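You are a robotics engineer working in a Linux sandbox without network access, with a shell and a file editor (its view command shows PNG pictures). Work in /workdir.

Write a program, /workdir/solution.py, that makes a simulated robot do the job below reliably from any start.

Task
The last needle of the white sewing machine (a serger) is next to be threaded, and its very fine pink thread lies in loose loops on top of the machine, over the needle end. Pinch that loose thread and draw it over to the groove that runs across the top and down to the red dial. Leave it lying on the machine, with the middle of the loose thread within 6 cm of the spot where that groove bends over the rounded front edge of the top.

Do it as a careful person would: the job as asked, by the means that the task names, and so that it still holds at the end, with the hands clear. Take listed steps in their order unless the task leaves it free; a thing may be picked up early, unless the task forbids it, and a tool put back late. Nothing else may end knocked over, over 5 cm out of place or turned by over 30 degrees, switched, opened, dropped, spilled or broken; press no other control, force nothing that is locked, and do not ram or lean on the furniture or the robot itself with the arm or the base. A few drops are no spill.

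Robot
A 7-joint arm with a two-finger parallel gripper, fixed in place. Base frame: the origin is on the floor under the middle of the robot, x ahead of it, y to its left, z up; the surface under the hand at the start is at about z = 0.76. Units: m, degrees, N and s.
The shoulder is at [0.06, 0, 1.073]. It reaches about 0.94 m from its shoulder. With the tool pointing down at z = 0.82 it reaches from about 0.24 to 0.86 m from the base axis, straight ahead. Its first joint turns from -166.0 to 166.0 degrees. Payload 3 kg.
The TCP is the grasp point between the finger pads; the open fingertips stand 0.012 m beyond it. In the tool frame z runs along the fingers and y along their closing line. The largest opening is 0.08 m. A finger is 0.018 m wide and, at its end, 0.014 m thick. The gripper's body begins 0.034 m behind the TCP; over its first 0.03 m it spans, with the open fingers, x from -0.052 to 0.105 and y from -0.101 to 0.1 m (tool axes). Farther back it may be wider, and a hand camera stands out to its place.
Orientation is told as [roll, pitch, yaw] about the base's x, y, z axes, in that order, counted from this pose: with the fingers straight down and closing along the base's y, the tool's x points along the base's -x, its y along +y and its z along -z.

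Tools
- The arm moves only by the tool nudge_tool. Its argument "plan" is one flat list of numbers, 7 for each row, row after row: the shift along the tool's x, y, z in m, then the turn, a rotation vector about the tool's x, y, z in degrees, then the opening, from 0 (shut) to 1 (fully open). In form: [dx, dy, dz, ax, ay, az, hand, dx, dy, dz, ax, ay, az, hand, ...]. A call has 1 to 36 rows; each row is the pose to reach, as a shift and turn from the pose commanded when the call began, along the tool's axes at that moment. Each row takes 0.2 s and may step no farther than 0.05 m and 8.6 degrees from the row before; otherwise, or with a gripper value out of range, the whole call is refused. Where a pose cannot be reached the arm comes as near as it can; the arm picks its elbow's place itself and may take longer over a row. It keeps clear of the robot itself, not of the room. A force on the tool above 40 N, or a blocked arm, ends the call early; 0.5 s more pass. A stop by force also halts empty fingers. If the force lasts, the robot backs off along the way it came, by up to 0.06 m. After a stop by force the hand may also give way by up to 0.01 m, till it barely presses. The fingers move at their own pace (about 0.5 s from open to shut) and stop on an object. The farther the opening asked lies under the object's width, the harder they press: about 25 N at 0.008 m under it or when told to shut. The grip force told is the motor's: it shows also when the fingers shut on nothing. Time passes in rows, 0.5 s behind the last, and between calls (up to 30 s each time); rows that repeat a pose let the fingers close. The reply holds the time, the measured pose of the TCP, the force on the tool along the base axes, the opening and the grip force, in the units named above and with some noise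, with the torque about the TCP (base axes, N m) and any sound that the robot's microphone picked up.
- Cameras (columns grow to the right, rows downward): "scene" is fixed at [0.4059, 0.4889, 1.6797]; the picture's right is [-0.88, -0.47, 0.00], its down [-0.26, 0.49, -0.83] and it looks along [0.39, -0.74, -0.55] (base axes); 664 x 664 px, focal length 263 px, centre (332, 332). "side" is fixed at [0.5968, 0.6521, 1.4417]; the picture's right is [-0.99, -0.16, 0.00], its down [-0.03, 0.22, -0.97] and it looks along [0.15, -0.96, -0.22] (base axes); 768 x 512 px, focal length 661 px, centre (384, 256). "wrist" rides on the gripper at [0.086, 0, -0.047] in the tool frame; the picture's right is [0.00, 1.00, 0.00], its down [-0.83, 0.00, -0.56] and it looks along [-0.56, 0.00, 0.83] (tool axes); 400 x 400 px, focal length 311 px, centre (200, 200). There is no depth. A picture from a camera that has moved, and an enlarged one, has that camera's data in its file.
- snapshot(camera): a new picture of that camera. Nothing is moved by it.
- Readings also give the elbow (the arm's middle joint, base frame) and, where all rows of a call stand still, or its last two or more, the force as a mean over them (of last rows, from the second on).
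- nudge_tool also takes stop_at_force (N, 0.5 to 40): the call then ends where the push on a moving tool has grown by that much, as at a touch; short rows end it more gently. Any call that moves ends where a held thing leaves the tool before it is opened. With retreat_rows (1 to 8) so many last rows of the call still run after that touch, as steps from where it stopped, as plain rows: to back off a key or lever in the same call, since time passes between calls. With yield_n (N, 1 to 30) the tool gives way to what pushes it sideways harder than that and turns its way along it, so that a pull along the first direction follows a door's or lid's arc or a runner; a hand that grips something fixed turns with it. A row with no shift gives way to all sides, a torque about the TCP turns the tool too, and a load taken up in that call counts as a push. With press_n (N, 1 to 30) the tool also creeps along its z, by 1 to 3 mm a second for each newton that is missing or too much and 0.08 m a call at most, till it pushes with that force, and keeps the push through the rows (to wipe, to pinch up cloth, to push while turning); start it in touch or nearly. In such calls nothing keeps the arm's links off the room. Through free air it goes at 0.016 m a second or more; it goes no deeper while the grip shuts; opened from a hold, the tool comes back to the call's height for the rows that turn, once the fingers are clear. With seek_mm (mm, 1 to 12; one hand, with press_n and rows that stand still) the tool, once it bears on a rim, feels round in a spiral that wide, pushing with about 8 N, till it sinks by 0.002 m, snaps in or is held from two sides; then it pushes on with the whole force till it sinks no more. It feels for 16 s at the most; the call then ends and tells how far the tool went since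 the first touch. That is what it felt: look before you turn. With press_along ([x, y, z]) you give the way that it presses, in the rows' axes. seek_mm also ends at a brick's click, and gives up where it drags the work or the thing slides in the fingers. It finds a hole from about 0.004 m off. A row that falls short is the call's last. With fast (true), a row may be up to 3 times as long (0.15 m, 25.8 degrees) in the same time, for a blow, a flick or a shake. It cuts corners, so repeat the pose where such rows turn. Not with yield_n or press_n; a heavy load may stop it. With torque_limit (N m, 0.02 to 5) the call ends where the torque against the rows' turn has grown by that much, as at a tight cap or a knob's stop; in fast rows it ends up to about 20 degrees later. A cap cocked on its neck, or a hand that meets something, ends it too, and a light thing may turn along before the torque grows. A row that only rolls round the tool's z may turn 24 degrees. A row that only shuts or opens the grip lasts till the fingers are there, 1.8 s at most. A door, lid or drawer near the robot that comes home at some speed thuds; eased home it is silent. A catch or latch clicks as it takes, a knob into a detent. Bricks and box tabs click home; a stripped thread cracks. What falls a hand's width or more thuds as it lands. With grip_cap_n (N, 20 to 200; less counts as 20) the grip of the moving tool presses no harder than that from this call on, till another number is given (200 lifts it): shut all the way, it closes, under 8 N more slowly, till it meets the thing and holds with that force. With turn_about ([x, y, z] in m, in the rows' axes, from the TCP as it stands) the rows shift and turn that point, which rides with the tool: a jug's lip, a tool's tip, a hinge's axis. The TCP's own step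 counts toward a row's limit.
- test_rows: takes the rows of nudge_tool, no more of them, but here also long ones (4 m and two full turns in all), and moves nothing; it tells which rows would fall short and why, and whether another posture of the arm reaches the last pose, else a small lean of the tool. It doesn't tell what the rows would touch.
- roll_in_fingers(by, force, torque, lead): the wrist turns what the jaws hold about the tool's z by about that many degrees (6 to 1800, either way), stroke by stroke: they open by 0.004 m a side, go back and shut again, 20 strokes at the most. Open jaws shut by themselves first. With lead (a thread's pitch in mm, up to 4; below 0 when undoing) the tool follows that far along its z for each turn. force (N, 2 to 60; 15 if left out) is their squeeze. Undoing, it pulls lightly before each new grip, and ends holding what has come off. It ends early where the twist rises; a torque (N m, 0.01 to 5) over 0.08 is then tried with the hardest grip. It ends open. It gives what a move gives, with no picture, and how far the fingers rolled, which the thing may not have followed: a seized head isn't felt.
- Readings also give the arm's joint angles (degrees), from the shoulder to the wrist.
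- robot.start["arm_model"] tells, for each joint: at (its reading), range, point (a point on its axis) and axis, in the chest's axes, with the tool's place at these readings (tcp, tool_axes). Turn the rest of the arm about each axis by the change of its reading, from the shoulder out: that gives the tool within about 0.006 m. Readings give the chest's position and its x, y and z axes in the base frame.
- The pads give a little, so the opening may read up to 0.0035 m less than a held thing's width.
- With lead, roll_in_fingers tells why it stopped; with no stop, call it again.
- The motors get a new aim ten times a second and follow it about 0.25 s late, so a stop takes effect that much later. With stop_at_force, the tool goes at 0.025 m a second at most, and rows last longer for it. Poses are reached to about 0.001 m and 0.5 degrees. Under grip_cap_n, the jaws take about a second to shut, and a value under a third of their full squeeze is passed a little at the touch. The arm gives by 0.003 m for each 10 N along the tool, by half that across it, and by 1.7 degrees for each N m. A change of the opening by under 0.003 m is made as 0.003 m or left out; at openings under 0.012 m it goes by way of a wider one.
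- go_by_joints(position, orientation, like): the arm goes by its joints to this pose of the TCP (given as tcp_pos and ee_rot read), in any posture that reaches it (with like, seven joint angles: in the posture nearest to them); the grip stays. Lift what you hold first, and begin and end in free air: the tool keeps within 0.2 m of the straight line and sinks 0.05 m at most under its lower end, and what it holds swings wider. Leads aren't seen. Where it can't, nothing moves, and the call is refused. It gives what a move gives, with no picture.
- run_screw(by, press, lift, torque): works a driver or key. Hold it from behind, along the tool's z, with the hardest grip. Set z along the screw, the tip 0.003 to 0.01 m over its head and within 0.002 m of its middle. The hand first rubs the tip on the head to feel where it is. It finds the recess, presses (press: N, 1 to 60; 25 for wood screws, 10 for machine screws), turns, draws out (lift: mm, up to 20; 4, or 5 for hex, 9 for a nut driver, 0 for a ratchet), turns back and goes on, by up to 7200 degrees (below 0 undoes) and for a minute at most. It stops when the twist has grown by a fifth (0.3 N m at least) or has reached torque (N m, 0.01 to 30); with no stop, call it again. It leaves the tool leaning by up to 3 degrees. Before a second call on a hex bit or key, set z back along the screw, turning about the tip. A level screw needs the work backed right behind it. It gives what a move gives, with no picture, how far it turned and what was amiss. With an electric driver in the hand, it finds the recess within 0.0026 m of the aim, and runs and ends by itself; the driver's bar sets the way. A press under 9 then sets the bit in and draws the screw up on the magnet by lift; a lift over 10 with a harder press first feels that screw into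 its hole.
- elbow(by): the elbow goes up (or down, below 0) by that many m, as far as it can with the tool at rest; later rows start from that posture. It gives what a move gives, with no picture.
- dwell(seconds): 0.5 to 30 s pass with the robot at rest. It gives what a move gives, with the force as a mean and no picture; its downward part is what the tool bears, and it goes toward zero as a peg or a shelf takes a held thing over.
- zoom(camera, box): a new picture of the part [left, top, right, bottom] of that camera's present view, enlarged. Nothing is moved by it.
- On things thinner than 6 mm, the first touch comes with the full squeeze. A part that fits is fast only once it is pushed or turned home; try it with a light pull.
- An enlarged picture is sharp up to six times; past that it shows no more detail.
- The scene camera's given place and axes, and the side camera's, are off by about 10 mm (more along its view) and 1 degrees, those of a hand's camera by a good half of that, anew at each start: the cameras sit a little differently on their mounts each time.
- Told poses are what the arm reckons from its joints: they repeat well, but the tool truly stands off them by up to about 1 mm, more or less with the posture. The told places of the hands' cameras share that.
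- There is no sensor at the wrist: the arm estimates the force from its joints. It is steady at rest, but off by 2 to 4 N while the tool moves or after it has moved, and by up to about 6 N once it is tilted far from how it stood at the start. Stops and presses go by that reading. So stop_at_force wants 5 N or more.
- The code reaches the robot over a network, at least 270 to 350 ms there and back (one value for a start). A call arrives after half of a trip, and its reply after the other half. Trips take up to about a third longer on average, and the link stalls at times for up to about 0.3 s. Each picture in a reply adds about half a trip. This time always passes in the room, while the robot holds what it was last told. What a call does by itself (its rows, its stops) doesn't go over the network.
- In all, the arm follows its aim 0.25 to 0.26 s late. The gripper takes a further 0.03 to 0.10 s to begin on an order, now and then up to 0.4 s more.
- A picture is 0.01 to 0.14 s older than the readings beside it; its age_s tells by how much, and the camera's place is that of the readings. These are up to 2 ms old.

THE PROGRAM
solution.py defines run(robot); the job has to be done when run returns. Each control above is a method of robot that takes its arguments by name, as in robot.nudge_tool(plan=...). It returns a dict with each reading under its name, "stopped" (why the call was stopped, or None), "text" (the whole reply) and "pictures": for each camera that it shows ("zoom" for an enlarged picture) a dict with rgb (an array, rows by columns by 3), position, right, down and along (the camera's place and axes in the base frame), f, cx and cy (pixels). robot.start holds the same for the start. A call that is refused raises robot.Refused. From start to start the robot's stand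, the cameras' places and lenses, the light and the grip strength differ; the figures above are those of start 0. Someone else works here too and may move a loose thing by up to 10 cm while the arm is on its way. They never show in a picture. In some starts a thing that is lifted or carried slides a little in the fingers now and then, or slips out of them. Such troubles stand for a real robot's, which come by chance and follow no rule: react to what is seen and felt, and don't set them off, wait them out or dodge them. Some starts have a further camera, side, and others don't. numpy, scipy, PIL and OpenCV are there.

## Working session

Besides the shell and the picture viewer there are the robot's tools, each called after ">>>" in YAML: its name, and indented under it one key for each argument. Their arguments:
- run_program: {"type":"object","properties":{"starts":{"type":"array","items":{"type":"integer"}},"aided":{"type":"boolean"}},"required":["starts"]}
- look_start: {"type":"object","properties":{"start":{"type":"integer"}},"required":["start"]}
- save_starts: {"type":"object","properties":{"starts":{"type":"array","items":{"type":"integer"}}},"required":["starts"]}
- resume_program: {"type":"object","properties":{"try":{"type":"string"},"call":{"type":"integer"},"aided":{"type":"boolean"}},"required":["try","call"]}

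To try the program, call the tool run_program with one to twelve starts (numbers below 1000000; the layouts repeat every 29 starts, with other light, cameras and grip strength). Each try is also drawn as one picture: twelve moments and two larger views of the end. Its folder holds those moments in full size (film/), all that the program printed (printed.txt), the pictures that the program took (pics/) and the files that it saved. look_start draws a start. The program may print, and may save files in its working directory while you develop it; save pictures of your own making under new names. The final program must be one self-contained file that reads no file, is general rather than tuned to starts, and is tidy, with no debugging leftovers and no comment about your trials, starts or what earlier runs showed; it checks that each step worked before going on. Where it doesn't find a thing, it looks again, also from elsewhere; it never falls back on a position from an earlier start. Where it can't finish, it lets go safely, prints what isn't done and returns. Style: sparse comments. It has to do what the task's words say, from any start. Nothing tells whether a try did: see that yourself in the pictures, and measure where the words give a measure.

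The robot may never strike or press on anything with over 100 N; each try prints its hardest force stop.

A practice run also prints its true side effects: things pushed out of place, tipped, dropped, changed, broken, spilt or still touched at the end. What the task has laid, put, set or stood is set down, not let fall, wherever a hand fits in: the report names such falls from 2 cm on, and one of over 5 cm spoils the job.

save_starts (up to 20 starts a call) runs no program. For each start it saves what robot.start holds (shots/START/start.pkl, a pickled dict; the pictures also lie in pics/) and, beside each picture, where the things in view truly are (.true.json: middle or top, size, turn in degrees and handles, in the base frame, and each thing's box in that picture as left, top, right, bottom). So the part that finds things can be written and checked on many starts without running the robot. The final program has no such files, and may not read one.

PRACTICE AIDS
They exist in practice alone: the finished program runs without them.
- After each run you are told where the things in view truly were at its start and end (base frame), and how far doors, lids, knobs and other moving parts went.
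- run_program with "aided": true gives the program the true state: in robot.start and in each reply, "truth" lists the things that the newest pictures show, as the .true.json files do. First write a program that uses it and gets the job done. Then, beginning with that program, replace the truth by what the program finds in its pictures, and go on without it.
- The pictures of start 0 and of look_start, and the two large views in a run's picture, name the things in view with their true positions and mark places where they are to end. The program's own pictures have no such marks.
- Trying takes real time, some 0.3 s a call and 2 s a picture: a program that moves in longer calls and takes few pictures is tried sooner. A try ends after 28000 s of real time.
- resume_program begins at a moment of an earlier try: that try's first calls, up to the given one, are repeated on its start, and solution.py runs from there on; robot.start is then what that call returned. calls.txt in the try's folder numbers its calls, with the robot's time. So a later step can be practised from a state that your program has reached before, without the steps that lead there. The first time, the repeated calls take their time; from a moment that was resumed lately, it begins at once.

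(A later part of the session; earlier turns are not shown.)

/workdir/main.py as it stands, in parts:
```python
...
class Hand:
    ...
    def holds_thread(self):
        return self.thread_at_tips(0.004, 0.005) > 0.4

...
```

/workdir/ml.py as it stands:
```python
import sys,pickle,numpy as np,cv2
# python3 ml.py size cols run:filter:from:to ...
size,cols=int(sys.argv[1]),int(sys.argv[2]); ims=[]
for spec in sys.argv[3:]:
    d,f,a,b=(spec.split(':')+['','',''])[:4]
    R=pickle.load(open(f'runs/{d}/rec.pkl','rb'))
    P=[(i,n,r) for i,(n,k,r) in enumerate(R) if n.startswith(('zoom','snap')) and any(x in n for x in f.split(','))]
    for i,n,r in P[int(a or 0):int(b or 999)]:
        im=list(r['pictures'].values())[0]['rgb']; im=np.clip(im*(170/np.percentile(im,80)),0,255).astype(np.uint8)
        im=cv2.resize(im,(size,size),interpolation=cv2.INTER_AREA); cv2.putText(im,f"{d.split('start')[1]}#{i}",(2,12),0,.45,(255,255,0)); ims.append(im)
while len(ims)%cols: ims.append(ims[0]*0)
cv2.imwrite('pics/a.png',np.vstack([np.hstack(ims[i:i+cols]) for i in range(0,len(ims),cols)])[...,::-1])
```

>>> run_program:
  starts: [60,61,62,63,64,65,66,67,68,69,70,71]
  aided: true

```text
start 60: the program ran to its end; ended at 51 s after 30 calls; force stops 0; side effects: none; picture: runs/020_start60/film.png
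truly, at the start (base frame, m): pink thread middle [0.767, 0.055, 1.075]; serger middle [0.796, -0.052, 1.005], turned -90.0 degrees
truly, at the end (base frame, m): pink thread middle [0.761, -0.028, 1.074]; serger middle [0.796, -0.052, 1.005], turned -90.0 degrees
truly, parts that move: red tension dial turns from -60 (shut) to 60 (open) degrees: -0 at the start, -0 to -0 on the way, 0 at the end; green tension dial turns from -60 (shut) to 60 (open) degrees: -0 at the start, -0 to -0 on the way, 0 at the end; yellow tension dial turns from -60 (shut) to 60 (open) degrees: -0 at the start, -0 to -0 on the way, 0 at the end; blue tension dial turns from -60 (shut) to 60 (open) degrees: -0 at the start, -0 to -0 on the way, 0 at the end; needle air button slides from 0 (shut) to 3 (open) mm: -0 at the start, -0 to -0 on the way, -0 at the end; foot pressure dial turns from -60 (shut) to 60 (open) degrees: -0 at the start, -0 to -0 on the way, 0 at the end; needle bar slides from 0 (shut) to 25 (open) mm: 0 at the start, 0 to 0 on the way, 0 at the end; presser foot slides from -1 (shut) to 5 (open) mm: -0 at the start, -0.1 to -0 on the way, -0.1 at the end
Done: the middle of the thread lies 3.4 cm from the bend of the groove.

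start 61: the program ran to its end; ended at 49 s after 30 calls; force stops 0; side effects: none; picture: runs/020_start61/film.png
truly, at the start (base frame, m): pink thread middle [0.817, 0.005, 1.075]; serger middle [0.845, -0.102, 1.005], turned -90.0 degrees
truly, at the end (base frame, m): pink thread middle [0.81, -0.075, 1.075]; serger middle [0.845, -0.102, 1.005], turned -90.0 degrees
truly, parts that move: red tension dial turns from -60 (shut) to 60 (open) degrees: -0 at the start, -0 to -0 on the way, -0 at the end; green tension dial turns from -60 (shut) to 60 (open) degrees: -0 at the start, -0 to -0 on the way, -0 at the end; yellow tension dial turns from -60 (shut) to 60 (open) degrees: -0 at the start, -0 to -0 on the way, -0 at the end; blue tension dial turns from -60 (shut) to 60 (open) degrees: -0 at the start, -0 to -0 on the way, -0 at the end; needle air button slides from 0 (shut) to 3 (open) mm: -0 at the start, -0 to -0 on the way, -0 at the end; foot pressure dial turns from -60 (shut) to 60 (open) degrees: -0 at the start, -0 to -0 on the way, 0 at the end; stitch width dial turns from -60 (shut) to 60 (open) degrees: 0 at the start, 0 to 0 on the way, -0 at the end; presser foot slides from -1 (shut) to 5 (open) mm: -0 at the start, -0.1 to -0 on the way, -0.1 at the end
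Done: the middle of the thread lies 3.4 cm from the bend of the groove.

start 62: the program ran to its end; ended at 50 s after 30 calls; force stops 0; side effects: none; picture: runs/020_start62/film.png
truly, at the start (base frame, m): pink thread middle [0.767, 0.105, 1.075]; serger middle [0.796, -0.002, 1.005], turned -90.0 degrees
truly, at the end (base frame, m): pink thread middle [0.758, 0.024, 1.075]; serger middle [0.796, -0.002, 1.005], turned -90.0 degrees
truly, parts that move: red tension dial turns from -60 (shut) to 60 (open) degrees: -0 at the start, -0 to -0 on the way, 0 at the end; green tension dial turns from -60 (shut) to 60 (open) degrees: -0 at the start, -0 to -0 on the way, 0 at the end; yellow tension dial turns from -60 (shut) to 60 (open) degrees: -0 at the start, -0 to -0 on the way, 0 at the end; blue tension dial turns from -60 (shut) to 60 (open) degrees: -0 at the start, -0 to -0 on the way, 0 at the end; needle air button slides from 0 (shut) to 3 (open) mm: -0 at the start, -0 to -0 on the way, -0 at the end; foot pressure dial turns from -60 (shut) to 60 (open) degrees: -0 at the start, -0 to -0 on the way, -0 at the end; presser foot slides from -1 (shut) to 5 (open) mm: -0 at the start, -0.1 to -0 on the way, -0.1 at the end; foot lever turns from -8 (shut) to 36 (open) degrees: -0 at the start, -0.7 to -0 on the way, -0.7 at the end
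Done: the middle of the thread lies 2.8 cm from the bend of the groove.

start 63: the program ran to its end; ended at 48 s after 30 calls; force stops 0; side effects: none; picture: runs/020_start63/film.png
truly, at the start (base frame, m): pink thread middle [0.767, 0.055, 1.075]; serger middle [0.796, -0.052, 1.005], turned -90.0 degrees
truly, at the end (base frame, m): pink thread middle [0.751, -0.031, 1.074]; serger middle [0.796, -0.052, 1.005], turned -90.0 degrees
truly, parts that move: red tension dial turns from -60 (shut) to 60 (open) degrees: -0 at the start, -0 to -0 on the way, -0 at the end; green tension dial turns from -60 (shut) to 60 (open) degrees: -0 at the start, -0 to -0 on the way, -0 at the end; yellow tension dial turns from -60 (shut) to 60 (open) degrees: -0 at the start, -0 to -0 on the way, -0 at the end; blue tension dial turns from -60 (shut) to 60 (open) degrees: -0 at the start, -0 to -0 on the way, -0 at the end; needle air button slides from 0 (shut) to 3 (open) mm: -0 at the start, -0 to -0 on the way, -0 at the end; foot pressure dial turns from -60 (shut) to 60 (open) degrees: -0 at the start, -0 to -0 on the way, -0 at the end; needle bar slides from 0 (shut) to 25 (open) mm: 0 at the start, 0 to 0 on the way, 0 at the end; stitch width dial turns from -60 (shut) to 60 (open) degrees: 0 at the start, 0 to 0 on the way, 0 at the end
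Done: the middle of the thread lies 2.0 cm from the bend of the groove.

start 64: the program ran to its end; ended at 64 s after 35 calls; force stops 0; side effects: none; picture: runs/020_start64/film.png
truly, at the start (base frame, m): pink thread middle [0.817, 0.005, 1.075]; serger middle [0.845, -0.102, 1.005], turned -90.0 degrees
truly, at the end (base frame, m): pink thread middle [0.814, -0.075, 1.075]; serger middle [0.845, -0.102, 1.005], turned -90.0 degrees
truly, parts that move: red tension dial turns from -60 (shut) to 60 (open) degrees: -0 at the start, -0 to -0 on the way, -0 at the end; green tension dial turns from -60 (shut) to 60 (open) degrees: -0 at the start, -0 to -0 on the way, -0 at the end; yellow tension dial turns from -60 (shut) to 60 (open) degrees: -0 at the start, -0 to -0 on the way, -0 at the end; blue tension dial turns from -60 (shut) to 60 (open) degrees: -0 at the start, -0 to -0 on the way, -0 at the end; needle air button slides from 0 (shut) to 3 (open) mm: -0 at the start, -0 to -0 on the way, -0 at the end; foot pressure dial turns from -60 (shut) to 60 (open) degrees: -0 at the start, -0 to -0 on the way, -0 at the end; presser foot slides from -1 (shut) to 5 (open) mm: -0 at the start, -0.2 to -0 on the way, -0.2 at the end; foot lever turns from -8 (shut) to 36 (open) degrees: -0 at the start, -1 to -0 on the way, -1 at the end
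Done: the middle of the thread lies 3.7 cm from the bend of the groove.

start 65: the program ran to its end; ended at 49 s after 30 calls; force stops 0; side effects: none; picture: runs/020_start65/film.png
truly, at the start (base frame, m): pink thread middle [0.767, 0.105, 1.075]; serger middle [0.796, -0.002, 1.005], turned -90.0 degrees
truly, at the end (base frame, m): pink thread middle [0.761, 0.022, 1.075]; serger middle [0.796, -0.002, 1.005], turned -90.0 degrees
truly, parts that move: red tension dial turns from -60 (shut) to 60 (open) degrees: -0 at the start, -0 to -0 on the way, 0 at the end; green tension dial turns from -60 (shut) to 60 (open) degrees: -0 at the start, -0 to -0 on the way, 0 at the end; yellow tension dial turns from -60 (shut) to 60 (open) degrees: -0 at the start, -0 to -0 on the way, 0 at the end; blue tension dial turns from -60 (shut) to 60 (open) degrees: -0 at the start, -0 to -0 on the way, 0 at the end; needle air button slides from 0 (shut) to 3 (open) mm: -0 at the start, -0 to -0 on the way, -0 at the end; foot pressure dial turns from -60 (shut) to 60 (open) degrees: -0 at the start, -0 to -0 on the way, 0 at the end; stitch width dial turns from -60 (shut) to 60 (open) degrees: 0 at the start, 0 to 0 on the way, -0 at the end; presser foot slides from -1 (shut) to 5 (open) mm: -0 at the start, -0.1 to -0 on the way, -0.1 at the end
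Done: the middle of the thread lies 3.2 cm from the bend of the groove.

start 66: the program ran to its end; ended at 50 s after 30 calls; force stops 0; side effects: none; picture: runs/020_start66/film.png
truly, at the start (base frame, m): pink thread middle [0.767, 0.055, 1.075]; serger middle [0.795, -0.052, 1.005], turned -90.0 degrees
truly, at the end (base frame, m): pink thread middle [0.763, -0.011, 1.075]; serger middle [0.795, -0.052, 1.005], turned -90.0 degrees
truly, parts that move: red tension dial turns from -60 (shut) to 60 (open) degrees: -0 at the start, -0 to -0 on the way, -0 at the end; green tension dial turns from -60 (shut) to 60 (open) degrees: -0 at the start, -0 to -0 on the way, -0 at the end; yellow tension dial turns from -60 (shut) to 60 (open) degrees: -0 at the start, -0 to -0 on the way, -0 at the end; blue tension dial turns from -60 (shut) to 60 (open) degrees: -0 at the start, -0 to -0 on the way, -0 at the end; needle air button slides from 0 (shut) to 3 (open) mm: -0 at the start, -0 to -0 on the way, -0 at the end; foot pressure dial turns from -60 (shut) to 60 (open) degrees: -0 at the start, -0 to -0 on the way, 0 at the end; presser foot slides from -1 (shut) to 5 (open) mm: -0 at the start, -0.1 to -0 on the way, -0.1 at the end; foot lever turns from -8 (shut) to 36 (open) degrees: -0 at the start, -0.6 to -0 on the way, -0.6 at the end
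Done: the middle of the thread lies 4.5 cm from the bend of the groove.

start 67: the program ran to its end; ended at 52 s after 30 calls; force stops 0; side effects: none; picture: runs/020_start67/film.png
truly, at the start (base frame, m): pink thread middle [0.817, 0.005, 1.075]; serger middle [0.846, -0.102, 1.005], turned -90.0 degrees
truly, at the end (base frame, m): pink thread middle [0.812, -0.072, 1.075]; serger middle [0.846, -0.102, 1.005], turned -90.0 degrees
truly, parts that move: red tension dial turns from -60 (shut) to 60 (open) degrees: -0 at the start, -0 to -0 on the way, -0 at the end; green tension dial turns from -60 (shut) to 60 (open) degrees: -0 at the start, -0 to -0 on the way, -0 at the end; yellow tension dial turns from -60 (shut) to 60 (open) degrees: -0 at the start, -0 to -0 on the way, -0 at the end; blue tension dial turns from -60 (shut) to 60 (open) degrees: -0 at the start, -0 to -0 on the way, -0 at the end; needle air button slides from 0 (shut) to 3 (open) mm: -0 at the start, -0 to -0 on the way, -0 at the end; foot pressure dial turns from -60 (shut) to 60 (open) degrees: -0 at the start, -0 to -0 on the way, 0 at the end; presser foot slides from -1 (shut) to 5 (open) mm: -0 at the start, -0.1 to -0 on the way, -0.1 at the end; foot lever turns from -8 (shut) to 36 (open) degrees: -0 at the start, -0.7 to -0 on the way, -0.7 at the end
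Done: the middle of the thread lies 3.6 cm from the bend of the groove.

start 68: the program ran to its end; ended at 48 s after 30 calls; force stops 0; side effects: none; picture: runs/020_start68/film.png
truly, at the start (base frame, m): pink thread middle [0.767, 0.105, 1.075]; serger middle [0.796, -0.002, 1.005], turned -90.0 degrees
truly, at the end (base frame, m): pink thread middle [0.758, 0.024, 1.075]; serger middle [0.796, -0.002, 1.005], turned -90.0 degrees
truly, parts that move: red tension dial turns from -60 (shut) to 60 (open) degrees: -0 at the start, -0 to -0 on the way, -0 at the end; green tension dial turns from -60 (shut) to 60 (open) degrees: -0 at the start, -0 to -0 on the way, -0 at the end; yellow tension dial turns from -60 (shut) to 60 (open) degrees: -0 at the start, -0 to -0 on the way, -0 at the end; blue tension dial turns from -60 (shut) to 60 (open) degrees: -0 at the start, -0 to -0 on the way, -0 at the end; needle air button slides from 0 (shut) to 3 (open) mm: -0 at the start, -0 to -0 on the way, -0 at the end; foot pressure dial turns from -60 (shut) to 60 (open) degrees: -0 at the start, -0 to -0 on the way, -0 at the end; stitch width dial turns from -60 (shut) to 60 (open) degrees: 0 at the start, 0 to 0 on the way, 0 at the end; presser foot slides from -1 (shut) to 5 (open) mm: -0 at the start, -0.1 to -0 on the way, -0.1 at the end
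Done: the middle of the thread lies 3.2 cm from the bend of the groove.

start 69: the program ran to its end; ended at 48 s after 30 calls; force stops 0; side effects: none; picture: runs/020_start69/film.png
truly, at the start (base frame, m): pink thread middle [0.767, 0.055, 1.075]; serger middle [0.795, -0.052, 1.005], turned -90.0 degrees
truly, at the end (base frame, m): pink thread middle [0.759, -0.021, 1.075]; serger middle [0.795, -0.052, 1.005], turned -90.0 degrees
truly, parts that move: red tension dial turns from -60 (shut) to 60 (open) degrees: -0 at the start, -0 to -0 on the way, 0 at the end; green tension dial turns from -60 (shut) to 60 (open) degrees: -0 at the start, -0 to -0 on the way, 0 at the end; yellow tension dial turns from -60 (shut) to 60 (open) degrees: -0 at the start, -0 to -0 on the way, 0 at the end; blue tension dial turns from -60 (shut) to 60 (open) degrees: -0 at the start, -0 to -0 on the way, 0 at the end; needle air button slides from 0 (shut) to 3 (open) mm: -0 at the start, -0 to -0 on the way, -0 at the end; foot pressure dial turns from -60 (shut) to 60 (open) degrees: -0 at the start, -0 to -0 on the way, -0 at the end; presser foot slides from -1 (shut) to 5 (open) mm: -0 at the start, -0.1 to -0 on the way, -0.1 at the end; feed dog slides from -3 (shut) to 3 (open) mm: 0 at the start, 0 to 0 on the way, 0 at the end
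Done: the middle of the thread lies 3.4 cm from the bend of the groove.

start 70: the program ran to its end; ended at 60 s after 35 calls; force stops 0; side effects: none; picture: runs/020_start70/film.png
truly, at the start (base frame, m): pink thread middle [0.817, 0.005, 1.075]; serger middle [0.846, -0.102, 1.005], turned -90.0 degrees
truly, at the end (base frame, m): pink thread middle [0.809, -0.065, 1.075]; serger middle [0.846, -0.102, 1.005], turned -90.0 degrees
truly, parts that move: red tension dial turns from -60 (shut) to 60 (open) degrees: -0 at the start, -0 to -0 on the way, 0 at the end; green tension dial turns from -60 (shut) to 60 (open) degrees: -0 at the start, -0 to -0 on the way, 0 at the end; yellow tension dial turns from -60 (shut) to 60 (open) degrees: -0 at the start, -0 to -0 on the way, 0 at the end; blue tension dial turns from -60 (shut) to 60 (open) degrees: -0 at the start, -0 to -0 on the way, 0 at the end; needle air button slides from 0 (shut) to 3 (open) mm: -0 at the start, -0 to -0 on the way, -0 at the end; foot pressure dial turns from -60 (shut) to 60 (open) degrees: -0 at the start, -0 to -0 on the way, -0 at the end; presser foot slides from -1 (shut) to 5 (open) mm: -0 at the start, -0.2 to -0 on the way, -0.2 at the end; foot lever turns from -8 (shut) to 36 (open) degrees: -0 at the start, -0.9 to -0 on the way, -0.9 at the end
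Done: the middle of the thread lies 3.7 cm from the bend of the groove.

start 71: the program ran to its end; ended at 50 s after 30 calls; force stops 0; side effects: none; picture: runs/020_start71/film.png
truly, at the start (base frame, m): pink thread middle [0.767, 0.105, 1.075]; serger middle [0.796, -0.002, 1.005], turned -90.0 degrees
truly, at the end (base frame, m): pink thread middle [0.764, 0.042, 1.075]; serger middle [0.796, -0.002, 1.005], turned -90.0 degrees
truly, parts that move: red tension dial turns from -60 (shut) to 60 (open) degrees: -0 at the start, -0 to -0 on the way, -0 at the end; green tension dial turns from -60 (shut) to 60 (open) degrees: -0 at the start, -0 to -0 on the way, -0 at the end; yellow tension dial turns from -60 (shut) to 60 (open) degrees: -0 at the start, -0 to -0 on the way, -0 at the end; blue tension dial turns from -60 (shut) to 60 (open) degrees: -0 at the start, -0 to -0 on the way, -0 at the end; needle air button slides from 0 (shut) to 3 (open) mm: -0 at the start, -0 to -0 on the way, -0 at the end; foot pressure dial turns from -60 (shut) to 60 (open) degrees: -0 at the start, -0 to -0 on the way, -0 at the end; stitch width dial turns from -60 (shut) to 60 (open) degrees: 0 at the start, 0 to 0 on the way, 0 at the end; presser foot slides from -1 (shut) to 5 (open) mm: -0 at the start, -0.1 to -0 on the way, -0.1 at the end
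Done: the middle of the thread lies 4.8 cm from the bend of the groove.
```

```bash
cd /workdir && python3 summ.py 'runs/020*'
```

```text
020_start60 err[-3, 0, -3] S296:99 P(72,109,-90,0.08) H4.6* H5.9* H3.2* D0.0 S197:34 true [31, -8, -1] d=32 top1.078
020_start61 err[2, 0, -1] S358:85 P(69,110,-90,0.08) H3.1* H4.9* H5.4* D0.0 S229:34 true [31, -5, 0] d=31 top1.078
020_start62 err[-4, -1, -2] S312:99 P(73,108,-90,0.08) H2.2* H5.8* H4.1* D0.0 S223:28 true [28, -6, 0] d=29 top1.078
020_start63 err[-3, 2, -1] S302:100 P(73,108,-90,0.08) H5.4* H2.5* H4.6* D0.0 S193:20 true [21, -11, -1] d=24 top1.078
020_start64 err[1, 3, -4] S311:102 P(73,108,-90,0.08) H5.0* H7.9* H3.7* D4.8* D0.0 S183:37 true [35, -5, 0] d=35 top1.078
020_start65 err[-2, -1, -1] S310:100 P(72,111,-90,0.08) H6.9* H5.7* H4.6* D0.0 S213:32 true [31, -8, 0] d=32 top1.078
020_start66 err[1, -1, 0] S305:98 P(68,110,-90,0.08) H4.7* H2.0* H0.0* S217:45 true [34, 9, 0] d=35 top1.078
020_start67 err[-2, 3, -3] S300:99 P(72,109,-90,0.08) H6.0* H2.9* H2.9* D0.0 S196:36 true [32, -2, 0] d=32 top1.078
020_start68 err[-3, 1, -1] S341:88 P(71,109,-90,0.08) H2.6* H5.6* H4.8* D0.0 S215:32 true [28, -6, 0] d=29 top1.078
020_start69 err[-2, 1, -2] S300:99 P(71,109,-90,0.08) H6.2* H5.5* H5.9* D0.0 S189:34 true [30, -1, 0] d=30 top1.078
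020_start70 err[2, 1, -2] S304:99 P(71,108,-90,0.08) H6.4* H5.4* H4.2* D3.6* D0.0 S258:37 true [29, 5, 0] d=29 top1.079
020_start71 err[-2, 1, -1] S304:98 P(72,105,-90,0.08) H9.5* H4.4* H4.6* D0.0 S236:48 true [34, 12, 0] d=36 top1.078
```

View /workdir/runs/020_start71/film.png

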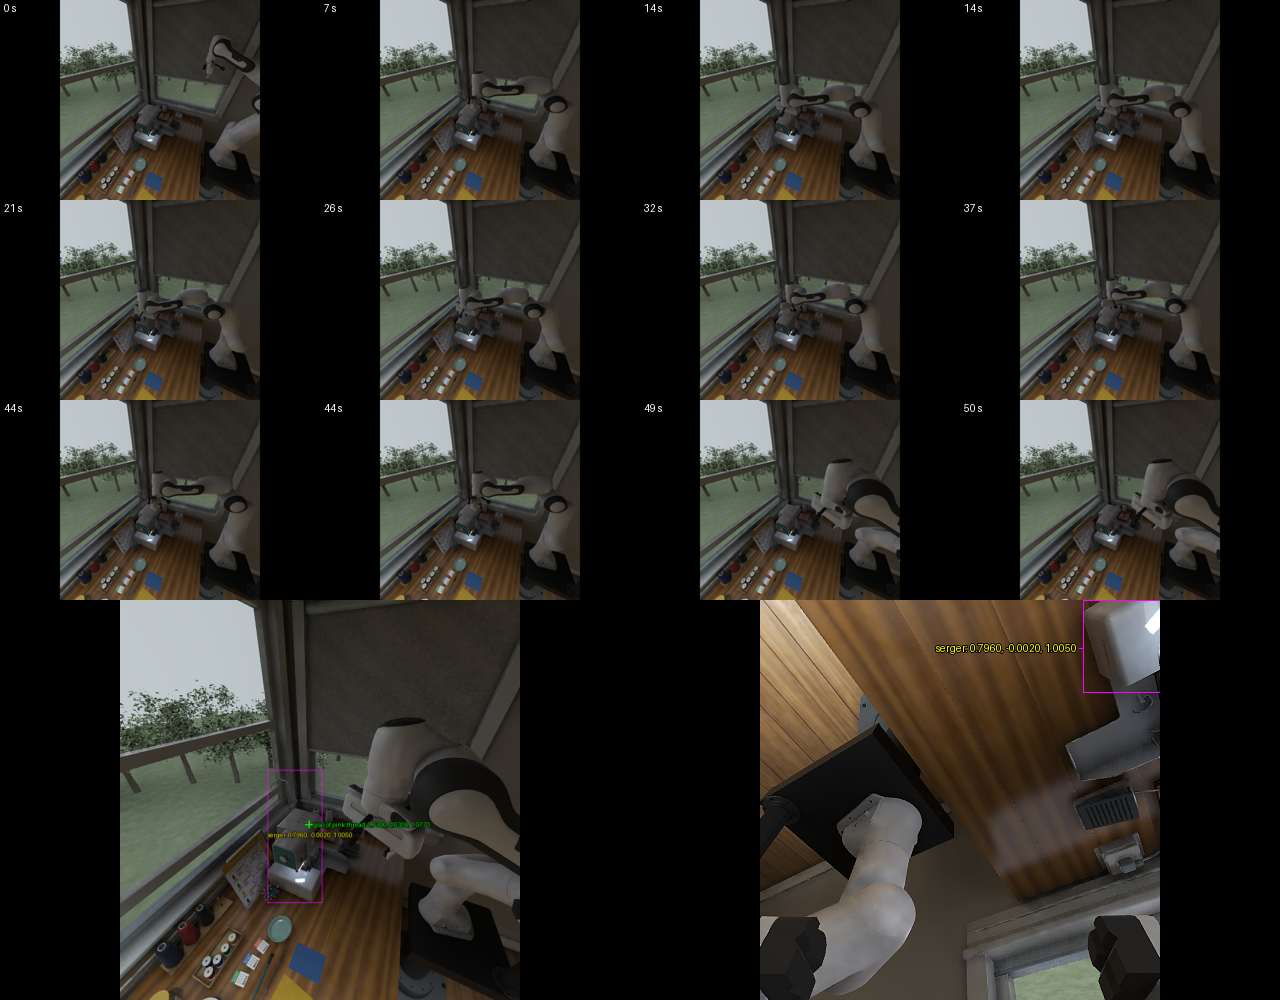

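```bash
cd /workdir && python3 ml.py 500 3 020_start66:at_tips:0:3 && cat runs/020_start66/log.txt | cut -c1-220 | sed -n 8,30p
```

```text
nudge<grip<pinch_thread<g 19.2 [0.7607, 0.0865, 1.0865] [0.1, 0.0, -89.4] F [3.2, 1.0, 4.7] op 0.005 0.1 [([0.765, 0.055, 1.075], 1.078)] 
nudge<grip<pinch_thread<g 21.0 [0.7605, 0.0865, 1.0865] [0.0, 0.0, -89.4] F [0.9, 0.5, 3.7] op 0.0017 0.1 [([0.765, 0.055, 1.075], 1.078)] 
## pinch_thread ([0.76, 0.0866, 1.0745], -90, 0.08) 0.3s
nudge<go<draw_over<move_thread 23.9 [0.7602, 0.0621, 1.1026] [0.0, 0.0, -89.4] F [0.2, 0.3, 0.8] op 0.0017 0.2 [([0.765, 0.039, 1.08], 1.092)] 
## tips 0.004 4.733502925094178 [1.092]
nudge<go<draw_over<move_thread 27.3 [0.7567, 0.0166, 1.105] [0.1, 0.1, -45.6] F [0.8, 1.9, -0.5] op 0.0017 0.3 [([0.764, 0.01, 1.081], 1.094)] 
## tips 0.004 1.99931082542215 [1.094]
nudge<go<draw_over<move_thread 30.2 [0.7558, -0.0209, 1.1044] [-0.3, 0.0, -41.1] F [0.8, 0.3, 0.3] op 0.0017 0.6 [([0.763, -0.013, 1.081], 1.094)] 
## tips 0.004 0.0 [1.094]
nudge<go<move<draw_over 32.2 [0.7555, -0.0209, 1.0927] [0.1, -0.1, -41.1] F [0.8, 0.1, 0.3] op 0.0017 0.1 [([0.764, -0.01, 1.076], 1.082)] 
nudge<grip<withdraw<draw_over 33.9 [0.7555, -0.0209, 1.0928] [0.1, -0.1, -41.6] F [0.2, 0.0, 0.5] op 0.0237 0.0 [([0.763, -0.011, 1.075], 1.078)] 
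nudge<go<withdraw<draw_over 35.8 [0.7461, -0.0215, 1.1333] [0.1, -0.2, -41.6] F [1.9, 0.2, 0.2] op 0.0237 0.1 [([0.763, -0.011, 1.075], 1.078)] 
nudge<go<withdraw<draw_over 37.6 [0.6848, -0.0217, 1.1931] [0.2, -0.2, -41.6] F [2.5, 1.8, 0.7] op 0.0237 0.0 [([0.763, -0.011, 1.075], 1.078)] 
nudge<go<move<survey 40.0 [0.6654, 0.024, 1.2143] [-0.2, 0.2, 1.0] F [0.8, 0.1, -1.1] op 0.0799 0.1 [([0.763, -0.011, 1.075], 1.078)] 
## survey (217, [0.764, -0.0073, 1.0745], [0.7287, -0.0356, 1.0745], 0.0453) 0.1s
```

View /workdir/pics/a.png

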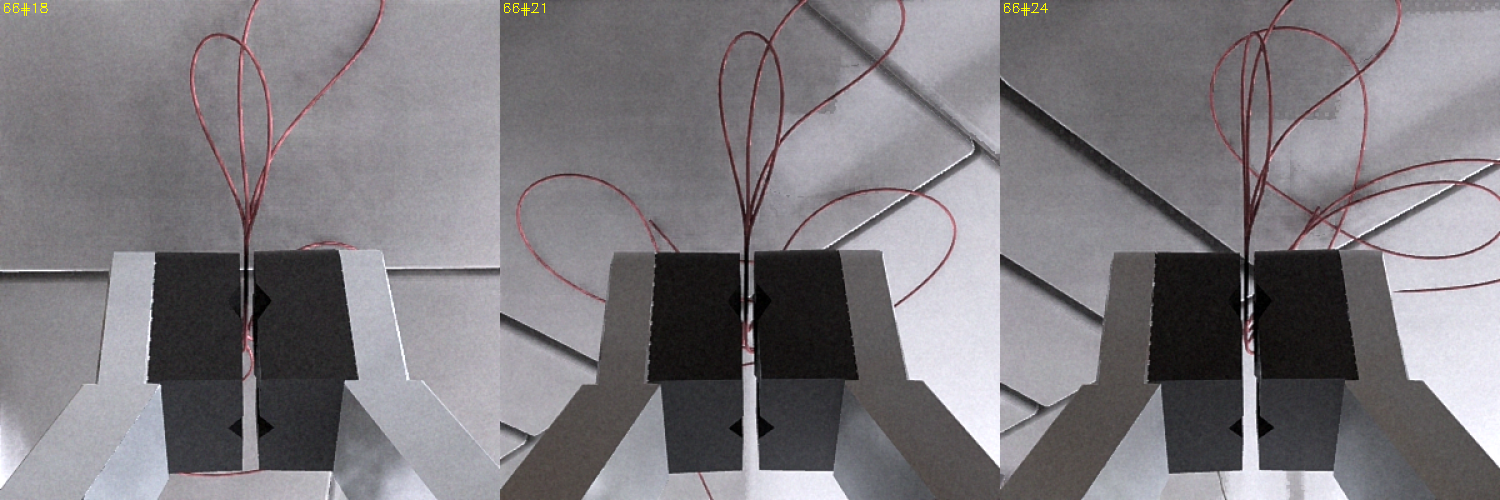

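```bash
cd /workdir && cat t8.py; ls runs | cut -c1-3 | uniq -c | tr '\n' ' '
```

```text
import pickle,glob,numpy as np,cv2,sys
from main import *
class Rb:
    def zoom(s,**k): return s.next
H={0:[],1:[]}; D={0:[],1:[]}
for d in sorted(sum([glob.glob(a) for a in sys.argv[1:]],[])):
    R=pickle.load(open(d+'/rec.pkl','rb'))
    rb=Rb(); rb.start=R[0][2]; h=Hand(rb)
    for i,(n,kw,r) in enumerate(R):
        if n.startswith('nudge'): h.reading=r
        if not n.startswith('zoom') or not r.get('truth'): continue
        rb.next=r; tr=[t for t in r['truth'] if t['name']=='pink thread']; top=tr[0]['top_z'] if tr else 0
        if 'calibrate' in n: h.calibrate()
        elif 'look_at_fingertips' in n:
            nm=d.split('start')[1]+':'+str(i)
            if h.reading['opening']<0.01: H[int(top>1.087)].append((round(float(h.thread_at_tips(0.004,0.005)),1),nm))
            elif h.position[2]>1.12: D[int(top>1.1)].append((round(float(h.thread_at_tips(0.022,0.005)),1),nm))
print('held',len(H[1]),sorted(H[1])[:5]); print('empty',len(H[0]),sorted(H[0])[::-1][:5])
print('dang',len(D[1]),sorted(D[1])[:10]); print('free',len(D[0]),sorted(D[0])[::-1][:8])
      1 002       1 004       1 005       1 006       1 007       1 008       6 009       1 010      12 011       1 012       1 013       1 014      10 015       1 016      12 017      10 018      12 019      12 020 
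```

```bash
cd /workdir && sed -e 's/thread_at_tips(0.004,0.005)/thread_at_tips(A,B)/' -e 's/^H={0/import os; A,B=map(float,os.environ["W"].split(","))\nH={0/' t8.py > t8b.py && for w in 0.004,0.005 0.004,0.008 0.005,0.012; do echo $w; W=$w python3 t8b.py 'runs/01[679]*' 'runs/020*' | head -$([ $w = 0.004,0.005 ] && echo 4 || echo 2); done
```

```text
0.004,0.005
held 116 [(0.0, '66:24'), (1.1, '59:24'), (1.7, '31:23'), (1.9, '30:20'), (2.0, '33:20')]
empty 12 [(3.8, '31:49'), (3.0, '37:49'), (3.0, '28:72'), (0.0, '37:46'), (0.0, '37:43')]
dang 7 [(3.6, '70:29'), (4.8, '64:29'), (5.0, '36:30'), (5.8, '32:30'), (6.7, '48:29'), (8.3, '37:30'), (9.6, '28:30')]
free 37 [(0.8, '37:56'), (0.0, '71:29'), (0.0, '70:35'), (0.0, '69:29'), (0.0, '68:29'), (0.0, '67:29'), (0.0, '65:29'), (0.0, '64:35')]
0.004,0.008
held 116 [(4.3, '66:24'), (4.4, '59:24'), (4.6, '56:21'), (5.1, '30:20'), (5.2, '34:17')]
empty 12 [(7.7, '31:49'), (5.1, '37:49'), (4.5, '28:72'), (0.0, '37:46'), (0.0, '37:43')]
0.005,0.012
held 116 [(9.3, '56:21'), (9.5, '67:24'), (10.2, '37:20'), (10.8, '48:50'), (11.0, '68:18')]
empty 12 [(10.9, '31:49'), (8.8, '37:49'), (6.8, '28:72'), (0.0, '37:46'), (0.0, '37:43')]
```

```bash
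cd /workdir && sed -i 's/self.thread_at_tips(0.004, 0.005) > 0.4/self.thread_at_tips(0.004, 0.008) > 1.0/' main.py && grep -n "thread_at_tips" main.py && cp main.py solution.py && grep -nE "open\(|truth|pickle|import" solution.py; python3 - <<'EOF'
import ast,re
s=open('/workdir/solution.py').read()
t=ast.parse(s)
names=[n.targets[0].id for n in t.body if isinstance(n,ast.Assign) and isinstance(n.targets[0],ast.Name)]
names+=[n.name for n in ast.walk(t) if isinstance(n,(ast.FunctionDef,ast.ClassDef))]
print('unused:',[n for n in names if len(re.findall(r'\b'+n+r'\b',s))<2])
EOF
```

```text
264:    def thread_at_tips(self, across, beyond):
276:        return self.thread_at_tips(0.004, 0.008) > 1.0
279:        return self.thread_at_tips(RELEASE_GAP / 2 + 0.01, 0.005) > 1.8
6:import itertools
7:from collections import namedtuple
9:import cv2
10:import numpy as np
11:from scipy.sparse.csgraph import shortest_path
12:from scipy.spatial.distance import cdist
13:from scipy.spatial.transform import Rotation
unused: ['run']
```

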